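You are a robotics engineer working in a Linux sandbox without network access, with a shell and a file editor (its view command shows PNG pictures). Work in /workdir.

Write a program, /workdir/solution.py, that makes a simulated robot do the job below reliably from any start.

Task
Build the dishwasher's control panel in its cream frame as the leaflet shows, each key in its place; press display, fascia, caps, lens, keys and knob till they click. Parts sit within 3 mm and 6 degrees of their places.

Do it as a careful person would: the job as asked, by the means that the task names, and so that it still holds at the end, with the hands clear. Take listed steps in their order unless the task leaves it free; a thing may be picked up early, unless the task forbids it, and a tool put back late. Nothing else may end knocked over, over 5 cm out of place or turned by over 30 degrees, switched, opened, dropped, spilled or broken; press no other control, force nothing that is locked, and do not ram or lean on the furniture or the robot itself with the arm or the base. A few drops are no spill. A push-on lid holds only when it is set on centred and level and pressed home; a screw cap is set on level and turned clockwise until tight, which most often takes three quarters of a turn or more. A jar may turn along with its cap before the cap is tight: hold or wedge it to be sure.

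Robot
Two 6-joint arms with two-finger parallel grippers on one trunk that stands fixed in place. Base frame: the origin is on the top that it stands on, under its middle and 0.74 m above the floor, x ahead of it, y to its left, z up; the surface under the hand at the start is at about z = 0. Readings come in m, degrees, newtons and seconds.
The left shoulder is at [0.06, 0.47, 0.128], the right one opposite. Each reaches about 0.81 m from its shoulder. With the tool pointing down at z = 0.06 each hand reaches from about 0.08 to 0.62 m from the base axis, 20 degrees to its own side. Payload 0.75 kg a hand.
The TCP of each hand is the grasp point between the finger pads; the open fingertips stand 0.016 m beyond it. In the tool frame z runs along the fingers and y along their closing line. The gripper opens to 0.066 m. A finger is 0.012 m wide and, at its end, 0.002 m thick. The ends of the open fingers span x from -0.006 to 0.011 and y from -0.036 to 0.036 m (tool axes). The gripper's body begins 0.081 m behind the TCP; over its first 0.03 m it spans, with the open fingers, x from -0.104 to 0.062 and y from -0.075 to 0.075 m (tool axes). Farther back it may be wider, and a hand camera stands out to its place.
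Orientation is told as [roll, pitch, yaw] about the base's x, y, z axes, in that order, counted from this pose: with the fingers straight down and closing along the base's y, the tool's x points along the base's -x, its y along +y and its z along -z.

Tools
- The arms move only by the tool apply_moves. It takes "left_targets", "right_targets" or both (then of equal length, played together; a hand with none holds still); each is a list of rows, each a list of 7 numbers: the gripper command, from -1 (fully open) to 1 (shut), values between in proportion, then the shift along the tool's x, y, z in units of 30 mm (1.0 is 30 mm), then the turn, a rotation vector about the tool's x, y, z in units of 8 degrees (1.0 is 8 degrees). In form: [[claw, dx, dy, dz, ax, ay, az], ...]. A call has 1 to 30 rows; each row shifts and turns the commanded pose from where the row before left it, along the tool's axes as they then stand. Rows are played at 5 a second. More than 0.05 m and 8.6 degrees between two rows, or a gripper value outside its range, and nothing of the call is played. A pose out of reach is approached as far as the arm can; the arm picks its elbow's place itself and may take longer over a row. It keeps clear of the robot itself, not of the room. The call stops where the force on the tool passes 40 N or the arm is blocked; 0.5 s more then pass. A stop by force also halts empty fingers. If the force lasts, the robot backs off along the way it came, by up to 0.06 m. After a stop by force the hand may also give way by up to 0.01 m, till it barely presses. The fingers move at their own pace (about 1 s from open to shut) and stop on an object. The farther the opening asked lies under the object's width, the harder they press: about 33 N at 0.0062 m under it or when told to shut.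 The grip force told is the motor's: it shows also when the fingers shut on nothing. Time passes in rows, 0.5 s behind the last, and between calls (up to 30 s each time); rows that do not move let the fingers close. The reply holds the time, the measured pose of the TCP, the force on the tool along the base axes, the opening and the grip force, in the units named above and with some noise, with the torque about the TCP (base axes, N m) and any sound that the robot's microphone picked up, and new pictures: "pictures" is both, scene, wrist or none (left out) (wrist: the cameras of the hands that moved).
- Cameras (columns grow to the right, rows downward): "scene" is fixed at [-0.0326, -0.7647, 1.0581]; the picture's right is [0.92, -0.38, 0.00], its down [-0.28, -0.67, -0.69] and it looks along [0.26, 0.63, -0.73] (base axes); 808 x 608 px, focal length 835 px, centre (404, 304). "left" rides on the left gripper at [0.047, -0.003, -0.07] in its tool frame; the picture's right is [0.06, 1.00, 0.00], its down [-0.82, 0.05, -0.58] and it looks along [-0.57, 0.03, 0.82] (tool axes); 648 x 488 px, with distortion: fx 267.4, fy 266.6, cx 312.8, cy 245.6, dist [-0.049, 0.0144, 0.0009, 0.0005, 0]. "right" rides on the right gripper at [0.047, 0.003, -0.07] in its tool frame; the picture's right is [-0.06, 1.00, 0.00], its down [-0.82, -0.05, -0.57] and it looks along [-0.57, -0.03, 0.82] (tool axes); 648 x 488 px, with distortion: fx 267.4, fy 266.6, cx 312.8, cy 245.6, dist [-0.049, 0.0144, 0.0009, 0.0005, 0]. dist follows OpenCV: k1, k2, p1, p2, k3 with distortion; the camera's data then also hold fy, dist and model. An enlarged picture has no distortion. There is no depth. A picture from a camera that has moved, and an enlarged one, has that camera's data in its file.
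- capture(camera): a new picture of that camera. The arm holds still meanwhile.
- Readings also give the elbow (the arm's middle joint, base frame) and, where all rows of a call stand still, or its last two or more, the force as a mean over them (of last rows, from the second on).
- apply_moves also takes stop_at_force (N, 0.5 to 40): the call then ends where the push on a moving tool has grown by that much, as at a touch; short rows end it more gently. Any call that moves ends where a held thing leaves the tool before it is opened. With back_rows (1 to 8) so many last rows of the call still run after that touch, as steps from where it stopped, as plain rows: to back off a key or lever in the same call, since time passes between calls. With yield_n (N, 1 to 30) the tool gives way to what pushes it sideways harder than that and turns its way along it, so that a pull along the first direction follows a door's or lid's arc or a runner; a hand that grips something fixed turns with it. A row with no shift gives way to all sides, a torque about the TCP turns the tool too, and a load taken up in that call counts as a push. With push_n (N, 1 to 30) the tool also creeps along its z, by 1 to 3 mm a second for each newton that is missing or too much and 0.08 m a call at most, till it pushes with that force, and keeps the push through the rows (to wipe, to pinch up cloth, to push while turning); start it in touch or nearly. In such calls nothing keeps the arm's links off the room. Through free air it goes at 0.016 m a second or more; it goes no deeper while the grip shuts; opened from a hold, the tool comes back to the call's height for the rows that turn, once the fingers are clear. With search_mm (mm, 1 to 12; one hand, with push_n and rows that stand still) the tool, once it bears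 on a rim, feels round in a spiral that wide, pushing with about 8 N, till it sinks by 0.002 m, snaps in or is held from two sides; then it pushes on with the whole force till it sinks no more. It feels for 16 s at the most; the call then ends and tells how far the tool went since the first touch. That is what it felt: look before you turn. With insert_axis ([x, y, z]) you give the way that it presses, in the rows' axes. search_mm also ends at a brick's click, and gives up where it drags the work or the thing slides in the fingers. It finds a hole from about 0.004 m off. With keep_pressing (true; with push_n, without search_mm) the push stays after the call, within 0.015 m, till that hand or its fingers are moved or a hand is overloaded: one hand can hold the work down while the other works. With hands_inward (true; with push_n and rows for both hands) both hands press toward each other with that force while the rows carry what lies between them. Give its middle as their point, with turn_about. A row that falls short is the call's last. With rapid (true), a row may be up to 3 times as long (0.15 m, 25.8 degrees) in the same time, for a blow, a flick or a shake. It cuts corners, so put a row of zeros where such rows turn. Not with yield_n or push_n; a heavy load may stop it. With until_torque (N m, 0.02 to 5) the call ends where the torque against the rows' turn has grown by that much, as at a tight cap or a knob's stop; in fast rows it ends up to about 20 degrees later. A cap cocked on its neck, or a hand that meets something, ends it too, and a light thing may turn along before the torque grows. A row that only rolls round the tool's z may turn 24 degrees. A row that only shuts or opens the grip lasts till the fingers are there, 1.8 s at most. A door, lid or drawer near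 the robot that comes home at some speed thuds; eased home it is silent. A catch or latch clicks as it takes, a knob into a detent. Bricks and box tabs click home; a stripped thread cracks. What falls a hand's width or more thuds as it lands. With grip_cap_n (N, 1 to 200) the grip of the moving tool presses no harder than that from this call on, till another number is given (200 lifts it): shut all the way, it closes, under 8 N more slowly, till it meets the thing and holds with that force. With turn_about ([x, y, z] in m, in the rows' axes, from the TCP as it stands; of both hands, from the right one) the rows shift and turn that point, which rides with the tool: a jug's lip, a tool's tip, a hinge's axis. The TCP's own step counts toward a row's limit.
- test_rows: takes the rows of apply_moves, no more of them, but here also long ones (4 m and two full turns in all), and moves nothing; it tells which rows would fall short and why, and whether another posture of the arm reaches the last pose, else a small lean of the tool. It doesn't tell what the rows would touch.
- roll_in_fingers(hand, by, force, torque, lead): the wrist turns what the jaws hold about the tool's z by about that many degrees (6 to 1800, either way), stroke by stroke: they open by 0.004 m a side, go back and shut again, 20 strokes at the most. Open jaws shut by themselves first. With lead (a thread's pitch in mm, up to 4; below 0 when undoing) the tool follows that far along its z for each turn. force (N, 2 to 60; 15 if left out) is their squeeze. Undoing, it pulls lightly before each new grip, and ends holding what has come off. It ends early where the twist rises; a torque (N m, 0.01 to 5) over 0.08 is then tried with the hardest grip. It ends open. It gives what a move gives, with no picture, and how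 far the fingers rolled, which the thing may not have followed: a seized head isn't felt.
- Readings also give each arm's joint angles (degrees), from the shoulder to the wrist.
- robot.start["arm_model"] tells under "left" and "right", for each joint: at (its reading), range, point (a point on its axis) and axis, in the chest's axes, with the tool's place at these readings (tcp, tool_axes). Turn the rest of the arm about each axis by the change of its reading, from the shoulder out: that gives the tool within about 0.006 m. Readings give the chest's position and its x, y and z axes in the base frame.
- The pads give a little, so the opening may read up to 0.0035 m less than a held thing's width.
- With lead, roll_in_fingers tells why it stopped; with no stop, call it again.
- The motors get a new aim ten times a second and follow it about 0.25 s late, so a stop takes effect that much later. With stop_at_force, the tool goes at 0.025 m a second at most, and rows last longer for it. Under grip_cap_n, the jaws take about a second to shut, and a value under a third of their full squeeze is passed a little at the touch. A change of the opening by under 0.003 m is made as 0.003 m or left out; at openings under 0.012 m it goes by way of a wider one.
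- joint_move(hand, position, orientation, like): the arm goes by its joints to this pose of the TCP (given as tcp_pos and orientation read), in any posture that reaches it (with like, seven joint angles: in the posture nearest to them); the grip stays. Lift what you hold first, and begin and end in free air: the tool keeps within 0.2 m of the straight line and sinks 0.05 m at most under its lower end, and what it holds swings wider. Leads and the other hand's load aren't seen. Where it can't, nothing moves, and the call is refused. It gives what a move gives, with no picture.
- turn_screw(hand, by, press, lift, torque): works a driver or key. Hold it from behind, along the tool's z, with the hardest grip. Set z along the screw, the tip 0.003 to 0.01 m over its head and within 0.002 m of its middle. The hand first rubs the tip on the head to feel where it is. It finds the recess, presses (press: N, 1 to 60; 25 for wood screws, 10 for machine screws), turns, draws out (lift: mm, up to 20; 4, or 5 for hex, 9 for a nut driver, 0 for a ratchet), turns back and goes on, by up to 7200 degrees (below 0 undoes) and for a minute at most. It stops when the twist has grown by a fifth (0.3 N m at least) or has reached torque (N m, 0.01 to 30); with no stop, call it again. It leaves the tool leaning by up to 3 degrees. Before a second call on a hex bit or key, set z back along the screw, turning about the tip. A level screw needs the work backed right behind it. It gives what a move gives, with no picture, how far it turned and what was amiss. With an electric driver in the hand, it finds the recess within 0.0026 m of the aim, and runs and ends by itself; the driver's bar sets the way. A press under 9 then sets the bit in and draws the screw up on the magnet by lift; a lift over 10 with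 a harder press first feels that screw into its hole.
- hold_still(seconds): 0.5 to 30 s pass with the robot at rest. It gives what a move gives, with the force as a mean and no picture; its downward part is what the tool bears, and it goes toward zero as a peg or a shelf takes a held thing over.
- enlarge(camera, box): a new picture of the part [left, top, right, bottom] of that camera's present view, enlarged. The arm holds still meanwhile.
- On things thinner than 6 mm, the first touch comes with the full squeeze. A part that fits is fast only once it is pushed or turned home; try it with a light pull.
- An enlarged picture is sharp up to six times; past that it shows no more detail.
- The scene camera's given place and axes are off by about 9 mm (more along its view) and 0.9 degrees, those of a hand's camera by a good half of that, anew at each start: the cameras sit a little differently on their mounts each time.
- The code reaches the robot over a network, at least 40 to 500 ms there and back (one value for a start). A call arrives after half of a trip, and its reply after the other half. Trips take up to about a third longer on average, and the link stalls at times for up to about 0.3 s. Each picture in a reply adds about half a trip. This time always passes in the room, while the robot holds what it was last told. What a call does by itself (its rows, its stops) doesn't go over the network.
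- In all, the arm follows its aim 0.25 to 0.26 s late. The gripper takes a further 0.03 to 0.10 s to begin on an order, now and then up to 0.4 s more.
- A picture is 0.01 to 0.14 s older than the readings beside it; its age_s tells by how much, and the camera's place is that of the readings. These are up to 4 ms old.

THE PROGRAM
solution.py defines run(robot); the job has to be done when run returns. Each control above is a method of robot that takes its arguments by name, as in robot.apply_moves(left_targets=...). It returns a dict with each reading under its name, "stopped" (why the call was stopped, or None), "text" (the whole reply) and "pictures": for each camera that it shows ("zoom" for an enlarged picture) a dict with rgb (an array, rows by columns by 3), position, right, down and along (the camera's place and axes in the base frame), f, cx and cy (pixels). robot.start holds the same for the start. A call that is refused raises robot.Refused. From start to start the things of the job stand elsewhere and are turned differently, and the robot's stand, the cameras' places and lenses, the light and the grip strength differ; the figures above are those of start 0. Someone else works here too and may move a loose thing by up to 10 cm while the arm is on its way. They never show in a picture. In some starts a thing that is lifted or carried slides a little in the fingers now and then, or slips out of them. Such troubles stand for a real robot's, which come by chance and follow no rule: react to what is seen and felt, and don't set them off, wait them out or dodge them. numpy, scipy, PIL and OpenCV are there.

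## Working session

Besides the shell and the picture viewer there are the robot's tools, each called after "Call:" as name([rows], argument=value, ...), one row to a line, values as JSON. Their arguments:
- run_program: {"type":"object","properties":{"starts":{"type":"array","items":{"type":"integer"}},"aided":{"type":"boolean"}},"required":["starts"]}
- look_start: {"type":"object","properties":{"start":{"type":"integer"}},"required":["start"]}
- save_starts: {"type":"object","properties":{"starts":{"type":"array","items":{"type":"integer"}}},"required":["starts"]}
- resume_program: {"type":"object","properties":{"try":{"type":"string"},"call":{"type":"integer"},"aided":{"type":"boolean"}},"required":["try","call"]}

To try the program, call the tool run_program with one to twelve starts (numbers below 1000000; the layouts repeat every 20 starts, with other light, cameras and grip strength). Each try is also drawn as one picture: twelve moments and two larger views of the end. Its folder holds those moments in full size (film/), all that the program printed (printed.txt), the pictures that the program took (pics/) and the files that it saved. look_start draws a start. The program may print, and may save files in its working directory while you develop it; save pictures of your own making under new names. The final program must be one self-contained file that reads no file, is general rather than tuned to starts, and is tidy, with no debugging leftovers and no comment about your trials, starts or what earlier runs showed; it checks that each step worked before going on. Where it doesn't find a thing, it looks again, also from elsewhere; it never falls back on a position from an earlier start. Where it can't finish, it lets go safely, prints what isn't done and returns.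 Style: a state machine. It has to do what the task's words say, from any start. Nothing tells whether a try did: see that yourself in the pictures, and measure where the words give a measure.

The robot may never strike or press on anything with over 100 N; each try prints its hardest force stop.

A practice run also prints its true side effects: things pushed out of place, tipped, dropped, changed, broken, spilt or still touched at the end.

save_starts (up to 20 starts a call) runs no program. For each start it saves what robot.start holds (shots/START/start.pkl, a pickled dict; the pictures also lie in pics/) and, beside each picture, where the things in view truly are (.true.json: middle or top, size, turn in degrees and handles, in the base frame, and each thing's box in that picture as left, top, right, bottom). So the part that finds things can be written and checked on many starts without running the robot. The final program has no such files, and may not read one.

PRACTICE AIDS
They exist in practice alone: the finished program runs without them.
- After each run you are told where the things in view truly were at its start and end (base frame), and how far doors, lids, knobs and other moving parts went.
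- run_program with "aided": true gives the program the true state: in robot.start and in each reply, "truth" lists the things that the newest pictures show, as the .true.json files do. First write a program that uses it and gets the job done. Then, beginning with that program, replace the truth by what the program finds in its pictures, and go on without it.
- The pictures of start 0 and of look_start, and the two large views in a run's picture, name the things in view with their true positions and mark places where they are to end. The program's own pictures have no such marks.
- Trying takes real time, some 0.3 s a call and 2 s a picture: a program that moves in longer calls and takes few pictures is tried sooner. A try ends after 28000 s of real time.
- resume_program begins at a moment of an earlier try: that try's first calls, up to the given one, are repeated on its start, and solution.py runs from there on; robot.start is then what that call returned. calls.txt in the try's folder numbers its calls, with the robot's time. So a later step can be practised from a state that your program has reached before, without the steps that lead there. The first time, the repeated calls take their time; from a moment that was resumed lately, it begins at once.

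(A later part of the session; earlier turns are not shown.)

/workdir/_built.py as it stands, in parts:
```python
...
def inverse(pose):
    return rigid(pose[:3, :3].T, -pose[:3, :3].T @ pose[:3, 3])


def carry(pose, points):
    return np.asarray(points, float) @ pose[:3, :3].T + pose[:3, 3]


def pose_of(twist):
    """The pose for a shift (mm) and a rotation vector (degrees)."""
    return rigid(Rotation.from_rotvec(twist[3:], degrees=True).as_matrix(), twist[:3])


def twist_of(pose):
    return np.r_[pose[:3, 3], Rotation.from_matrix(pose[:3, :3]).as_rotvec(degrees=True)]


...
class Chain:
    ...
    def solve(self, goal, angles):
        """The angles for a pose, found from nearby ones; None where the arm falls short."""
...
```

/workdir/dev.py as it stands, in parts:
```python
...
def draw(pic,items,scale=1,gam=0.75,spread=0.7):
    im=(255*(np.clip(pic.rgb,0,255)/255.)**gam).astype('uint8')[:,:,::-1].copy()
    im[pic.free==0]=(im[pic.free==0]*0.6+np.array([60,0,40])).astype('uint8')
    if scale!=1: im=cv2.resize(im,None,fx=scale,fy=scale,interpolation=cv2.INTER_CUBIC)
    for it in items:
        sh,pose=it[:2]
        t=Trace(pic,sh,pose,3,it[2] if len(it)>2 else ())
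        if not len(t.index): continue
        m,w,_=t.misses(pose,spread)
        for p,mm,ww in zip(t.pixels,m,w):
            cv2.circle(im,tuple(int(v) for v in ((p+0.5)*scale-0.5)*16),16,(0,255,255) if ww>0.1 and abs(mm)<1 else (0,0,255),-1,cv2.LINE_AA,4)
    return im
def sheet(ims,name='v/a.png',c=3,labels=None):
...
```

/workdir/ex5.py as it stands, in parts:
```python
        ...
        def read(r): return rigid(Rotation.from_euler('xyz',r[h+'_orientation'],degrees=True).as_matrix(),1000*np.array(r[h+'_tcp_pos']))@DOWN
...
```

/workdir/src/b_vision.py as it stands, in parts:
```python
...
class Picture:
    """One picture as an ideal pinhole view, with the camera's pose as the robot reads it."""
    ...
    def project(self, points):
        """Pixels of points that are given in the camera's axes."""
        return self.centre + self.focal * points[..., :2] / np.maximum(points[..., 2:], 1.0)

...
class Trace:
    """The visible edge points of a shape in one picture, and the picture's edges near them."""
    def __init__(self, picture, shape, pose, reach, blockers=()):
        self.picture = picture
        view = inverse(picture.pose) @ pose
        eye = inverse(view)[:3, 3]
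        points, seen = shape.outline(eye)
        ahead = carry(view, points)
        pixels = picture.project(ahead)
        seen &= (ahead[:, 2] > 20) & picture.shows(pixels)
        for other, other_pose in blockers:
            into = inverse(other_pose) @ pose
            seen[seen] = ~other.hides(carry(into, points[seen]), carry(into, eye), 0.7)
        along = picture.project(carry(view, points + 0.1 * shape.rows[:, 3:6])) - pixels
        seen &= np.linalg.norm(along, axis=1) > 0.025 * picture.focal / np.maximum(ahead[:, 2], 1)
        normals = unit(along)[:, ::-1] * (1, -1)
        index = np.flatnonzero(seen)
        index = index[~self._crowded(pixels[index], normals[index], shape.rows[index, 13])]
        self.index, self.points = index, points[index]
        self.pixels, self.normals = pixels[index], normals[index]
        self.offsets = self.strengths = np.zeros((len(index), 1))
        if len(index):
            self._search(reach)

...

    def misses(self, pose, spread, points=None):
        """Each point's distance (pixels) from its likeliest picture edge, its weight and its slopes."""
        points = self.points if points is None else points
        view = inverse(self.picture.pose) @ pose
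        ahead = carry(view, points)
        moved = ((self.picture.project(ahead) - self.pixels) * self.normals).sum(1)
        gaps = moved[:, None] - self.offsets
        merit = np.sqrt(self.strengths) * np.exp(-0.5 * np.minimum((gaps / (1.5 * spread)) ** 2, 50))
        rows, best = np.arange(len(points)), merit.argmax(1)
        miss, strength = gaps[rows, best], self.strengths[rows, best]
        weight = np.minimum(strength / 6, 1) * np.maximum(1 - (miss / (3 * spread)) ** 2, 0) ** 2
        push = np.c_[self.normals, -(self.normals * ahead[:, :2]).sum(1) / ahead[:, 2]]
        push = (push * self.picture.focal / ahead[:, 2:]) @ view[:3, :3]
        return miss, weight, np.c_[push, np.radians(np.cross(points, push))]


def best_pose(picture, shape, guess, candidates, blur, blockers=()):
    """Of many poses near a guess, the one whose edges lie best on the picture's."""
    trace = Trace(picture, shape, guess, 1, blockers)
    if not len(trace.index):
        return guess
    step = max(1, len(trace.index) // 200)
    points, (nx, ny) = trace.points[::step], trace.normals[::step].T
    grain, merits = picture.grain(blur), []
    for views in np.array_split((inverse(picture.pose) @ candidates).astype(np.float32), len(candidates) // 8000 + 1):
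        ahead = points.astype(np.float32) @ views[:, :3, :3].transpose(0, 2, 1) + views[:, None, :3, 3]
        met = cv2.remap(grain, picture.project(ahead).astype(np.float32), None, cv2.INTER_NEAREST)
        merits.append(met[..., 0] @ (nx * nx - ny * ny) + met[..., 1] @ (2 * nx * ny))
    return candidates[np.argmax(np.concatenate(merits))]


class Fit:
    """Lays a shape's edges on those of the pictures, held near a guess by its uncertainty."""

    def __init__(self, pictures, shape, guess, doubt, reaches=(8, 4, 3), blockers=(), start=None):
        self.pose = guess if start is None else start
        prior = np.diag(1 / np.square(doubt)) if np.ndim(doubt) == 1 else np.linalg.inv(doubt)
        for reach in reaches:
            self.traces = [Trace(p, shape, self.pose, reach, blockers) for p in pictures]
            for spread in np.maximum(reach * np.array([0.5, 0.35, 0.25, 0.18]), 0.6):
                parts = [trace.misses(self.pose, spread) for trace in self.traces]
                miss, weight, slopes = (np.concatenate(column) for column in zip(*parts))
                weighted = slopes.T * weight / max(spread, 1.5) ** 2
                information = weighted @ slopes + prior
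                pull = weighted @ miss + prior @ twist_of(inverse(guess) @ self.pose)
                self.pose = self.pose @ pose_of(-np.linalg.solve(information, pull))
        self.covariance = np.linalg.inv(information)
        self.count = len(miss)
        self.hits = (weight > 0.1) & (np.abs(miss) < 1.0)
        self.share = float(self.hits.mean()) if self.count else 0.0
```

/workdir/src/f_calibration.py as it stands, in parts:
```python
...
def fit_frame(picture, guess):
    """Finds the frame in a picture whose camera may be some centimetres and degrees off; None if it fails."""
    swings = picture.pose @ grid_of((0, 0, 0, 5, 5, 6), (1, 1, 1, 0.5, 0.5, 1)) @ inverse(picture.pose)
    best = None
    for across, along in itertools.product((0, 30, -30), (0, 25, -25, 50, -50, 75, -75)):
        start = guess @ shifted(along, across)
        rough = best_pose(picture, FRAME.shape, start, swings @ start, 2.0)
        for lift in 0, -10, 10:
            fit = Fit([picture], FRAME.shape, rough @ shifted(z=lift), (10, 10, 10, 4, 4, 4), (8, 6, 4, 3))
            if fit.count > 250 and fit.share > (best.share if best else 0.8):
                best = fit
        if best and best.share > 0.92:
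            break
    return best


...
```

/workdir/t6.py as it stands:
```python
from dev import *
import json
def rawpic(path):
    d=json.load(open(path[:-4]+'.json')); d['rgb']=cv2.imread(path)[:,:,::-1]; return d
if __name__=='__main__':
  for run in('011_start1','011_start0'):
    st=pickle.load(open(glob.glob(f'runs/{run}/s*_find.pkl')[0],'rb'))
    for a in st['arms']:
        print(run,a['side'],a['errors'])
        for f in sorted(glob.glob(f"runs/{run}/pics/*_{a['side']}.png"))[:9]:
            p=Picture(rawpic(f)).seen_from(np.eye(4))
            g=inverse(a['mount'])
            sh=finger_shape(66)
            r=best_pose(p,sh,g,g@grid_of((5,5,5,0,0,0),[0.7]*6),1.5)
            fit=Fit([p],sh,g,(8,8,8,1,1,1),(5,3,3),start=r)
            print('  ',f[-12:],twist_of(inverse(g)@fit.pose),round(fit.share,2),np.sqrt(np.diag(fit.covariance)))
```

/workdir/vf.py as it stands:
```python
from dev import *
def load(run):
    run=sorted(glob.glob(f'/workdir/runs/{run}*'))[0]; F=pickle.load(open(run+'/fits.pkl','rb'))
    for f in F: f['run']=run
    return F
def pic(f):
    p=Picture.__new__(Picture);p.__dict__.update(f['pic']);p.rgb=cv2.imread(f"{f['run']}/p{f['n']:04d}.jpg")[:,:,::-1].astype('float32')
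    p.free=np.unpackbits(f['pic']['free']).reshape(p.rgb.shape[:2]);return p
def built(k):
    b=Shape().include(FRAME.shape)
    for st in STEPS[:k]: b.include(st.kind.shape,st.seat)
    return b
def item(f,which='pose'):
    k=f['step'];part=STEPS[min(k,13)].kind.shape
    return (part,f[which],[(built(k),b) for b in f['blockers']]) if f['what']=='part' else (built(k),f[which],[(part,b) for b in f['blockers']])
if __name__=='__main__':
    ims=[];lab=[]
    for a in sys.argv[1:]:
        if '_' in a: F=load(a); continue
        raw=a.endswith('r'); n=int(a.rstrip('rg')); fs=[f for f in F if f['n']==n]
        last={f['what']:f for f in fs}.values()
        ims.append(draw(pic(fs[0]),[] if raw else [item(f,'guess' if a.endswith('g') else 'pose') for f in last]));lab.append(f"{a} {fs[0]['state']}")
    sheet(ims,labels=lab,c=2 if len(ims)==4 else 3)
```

View /workdir/v/a.png

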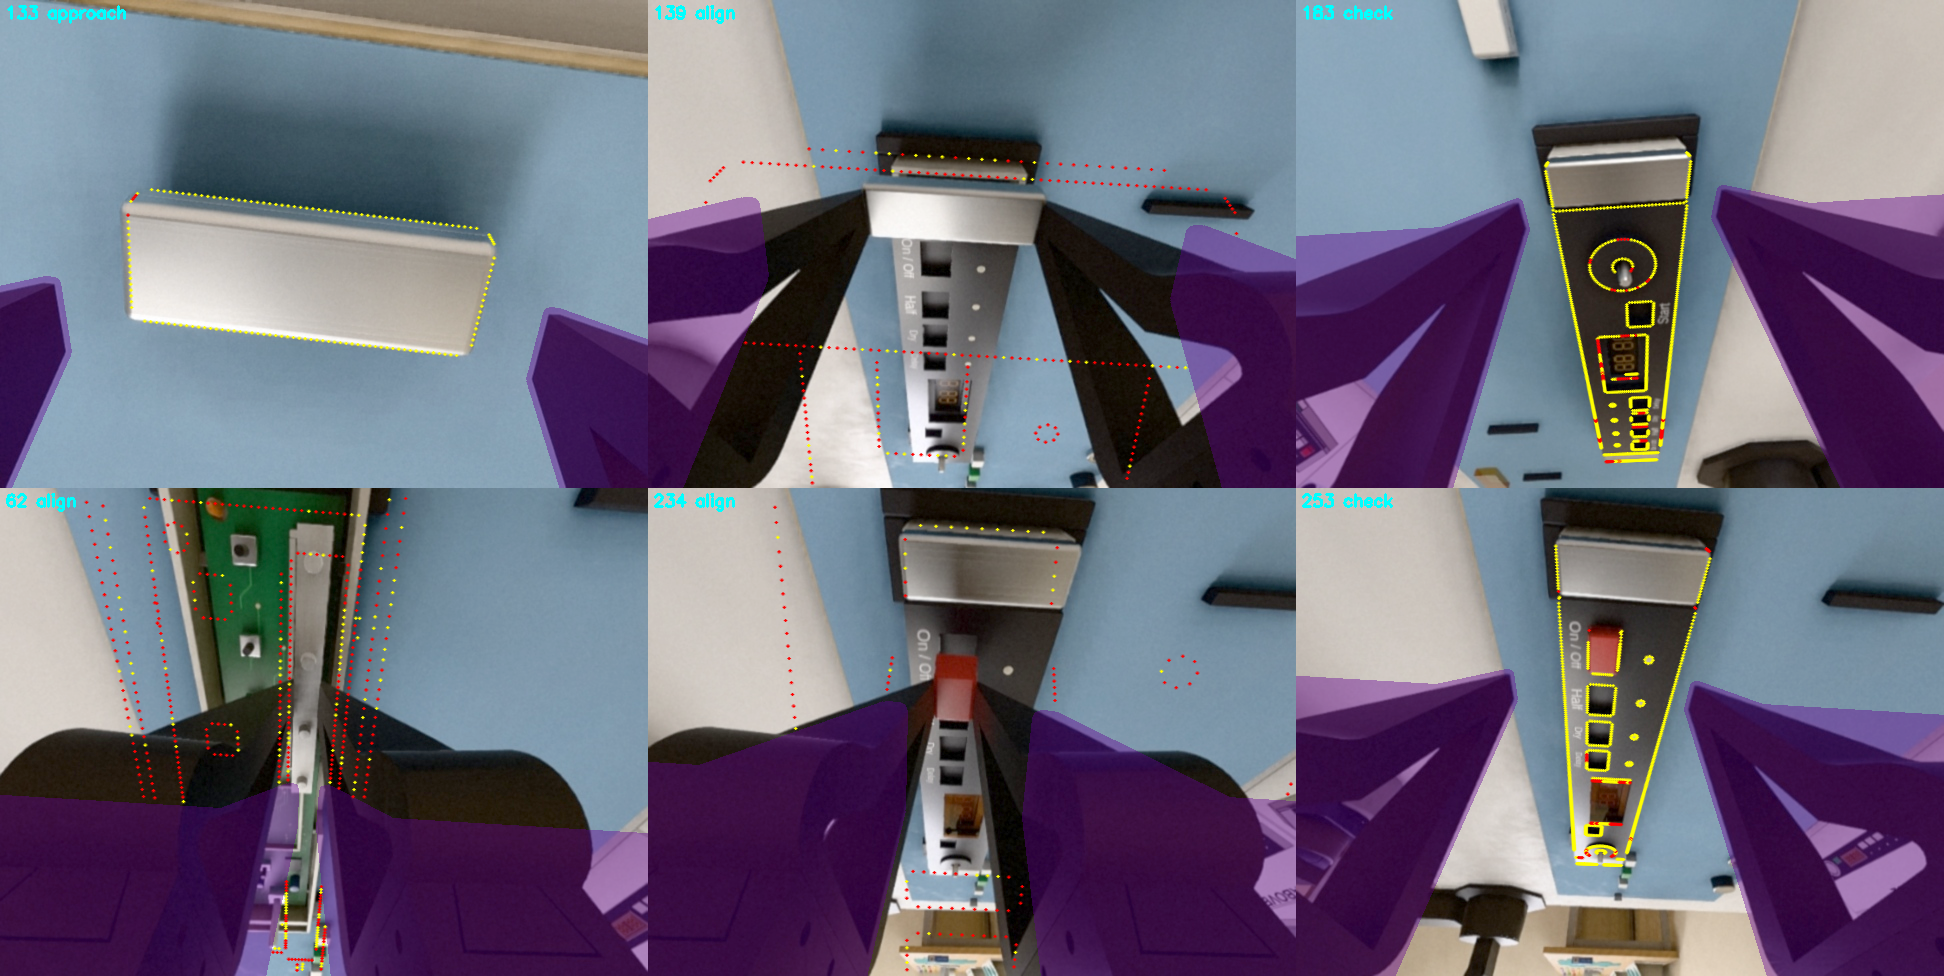

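```bash
cd /workdir && python3 - <<'E'
p='src/b_vision.py'; s=open(p).read()
a=s.index('class Fit:')
s=s[:a]+'''class Fit:
    """Lays a shape's edges on those of the pictures, held near a guess by its uncertainty."""

    def __init__(self, pictures, shape, guess, doubt, reaches=(8, 4, 3), blockers=(), start=None):
        self.pose = guess if start is None else start
        prior = np.diag(1 / np.square(doubt)) if np.ndim(doubt) == 1 else np.linalg.inv(doubt)
        for reach in reaches:
            traces = [Trace(picture, shape, self.pose, reach, blockers) for picture in pictures]
            for spread in np.maximum(reach * np.array([0.5, 0.35, 0.25, 0.18]), 0.6):
                terms = sum(trace.evidence(self.pose, spread) for trace in traces)
                information = terms[:6, :6] + prior
                pull = terms[:6, 6] + prior @ twist_of(inverse(guess) @ self.pose)
                self.pose = self.pose @ pose_of(-np.linalg.solve(information, pull))
        self.covariance = np.linalg.inv(information)
        self.change = twist_of(inverse(guess) @ self.pose)
        self.strain = math.sqrt(self.change @ prior @ self.change)
        hits = np.concatenate([trace.hits(self.pose) for trace in traces])
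        self.count, self.share = len(hits), float(hits.sum() / max(len(hits), 1))
'''
a=s.index('    def misses(self'); b=s.index('def best_pose')
s=s[:a]+'''    def misses(self, pose, spread):
        """Each point's distance (pixels) from its likeliest picture edge, its weight and its slopes."""
        view = inverse(self.picture.pose) @ pose
        ahead = carry(view, self.points)
        moved = ((self.picture.project(ahead) - self.pixels) * self.normals).sum(1)
        gaps = moved[:, None] - self.offsets
        merit = np.sqrt(self.strengths) * np.exp(-0.5 * np.minimum((gaps / (1.5 * spread)) ** 2, 50))
        rows, best = np.arange(len(gaps)), merit.argmax(1)
        miss, strength = gaps[rows, best], self.strengths[rows, best]
        weight = np.minimum(strength / 6, 1) * np.maximum(1 - (miss / (3 * spread)) ** 2, 0) ** 2
        push = np.c_[self.normals, -(self.normals * ahead[:, :2]).sum(1) / ahead[:, 2]]
        push = (push * self.picture.focal / ahead[:, 2:]) @ view[:3, :3]
        return miss, weight, np.c_[push, np.radians(np.cross(self.points, push))]

    def evidence(self, pose, spread):
        """The normal equations for the pose, allowing that each edge as a whole is a little off."""
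        miss, weight, slopes = self.misses(pose, spread)
        terms, weight = np.c_[slopes, miss], weight / max(spread, 1.5) ** 2
        on_edge = (self.edges == np.unique(self.edges)[:, None]) * weight
        sums, totals = on_edge @ terms, on_edge.sum(1)
        bias = 0.25 ** 2 + 0.08 ** 2 * (on_edge @ np.square(slopes[:, :3]).sum(1)) / np.maximum(totals, 1e-9)
        return (terms.T * weight) @ terms - (sums.T / (1 / bias + totals)) @ sums

    def hits(self, pose):
        """Which points lie on an edge of the picture."""
        tolerance = max(1.0, self.picture.focal / 500)
        miss, weight, _ = self.misses(pose, 0.6 * tolerance)
        return (weight > 0.1) & (np.abs(miss) < tolerance)


'''+s[b:]
s=s.replace("self.index, self.points = index, points[index]","self.points, self.edges = points[index], shape.rows[index, 13]")
s=s.replace("""    if not len(trace.index):
        return guess
    step = max(1, len(trace.index) // 200)""","""    if not len(trace.points):
        return guess
    step = max(1, len(trace.points) // 200)""")
open(p,'w').write(s)
p='dev.py'; s=open(p).read(); s=s.replace("len(t.index)","len(t.points)").replace("""        m,w,_=t.misses(pose,spread)
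        for p,mm,ww in zip(t.pixels,m,w):""","""        for p,h in zip(t.pixels,t.hits(pose)):""").replace("if ww>0.1 and abs(mm)<1 else","if h else"); open(p,'w').write(s)
p='src/f_calibration.py'; s=open(p).read(); s=s.replace("best.share if best else 0.8)","best.share if best else 0.88)"); open(p,'w').write(s)
E
cat > t12.py <<'E'
from vf import *
from t6 import rawpic
F=load('012_start0'); ims=[]
# look at zoom pictures of the cap, straight from the pics folder
zs=sorted(glob.glob('runs/012_start0/pics/*zoom.png'))
import json
for f in F:
    if f['what']=='part' and f['step'] in(4,5) and f['state'] in('approach','align'):
        z=[q for q in zs if abs(json.load(open(q[:-4]+'.json'))['f']-f['pic']['focal'])<0.01 and abs(json.load(open(q[:-4]+'.json'))['cx']-.5-f['pic']['centre'][0])<0.01][0]
        p=Picture(rawpic(z)); p.pose=f['pic']['pose']; ims.append(draw(p,[]))
sheet(ims)
E
python3 t12.py
```

```text
(no output)
```

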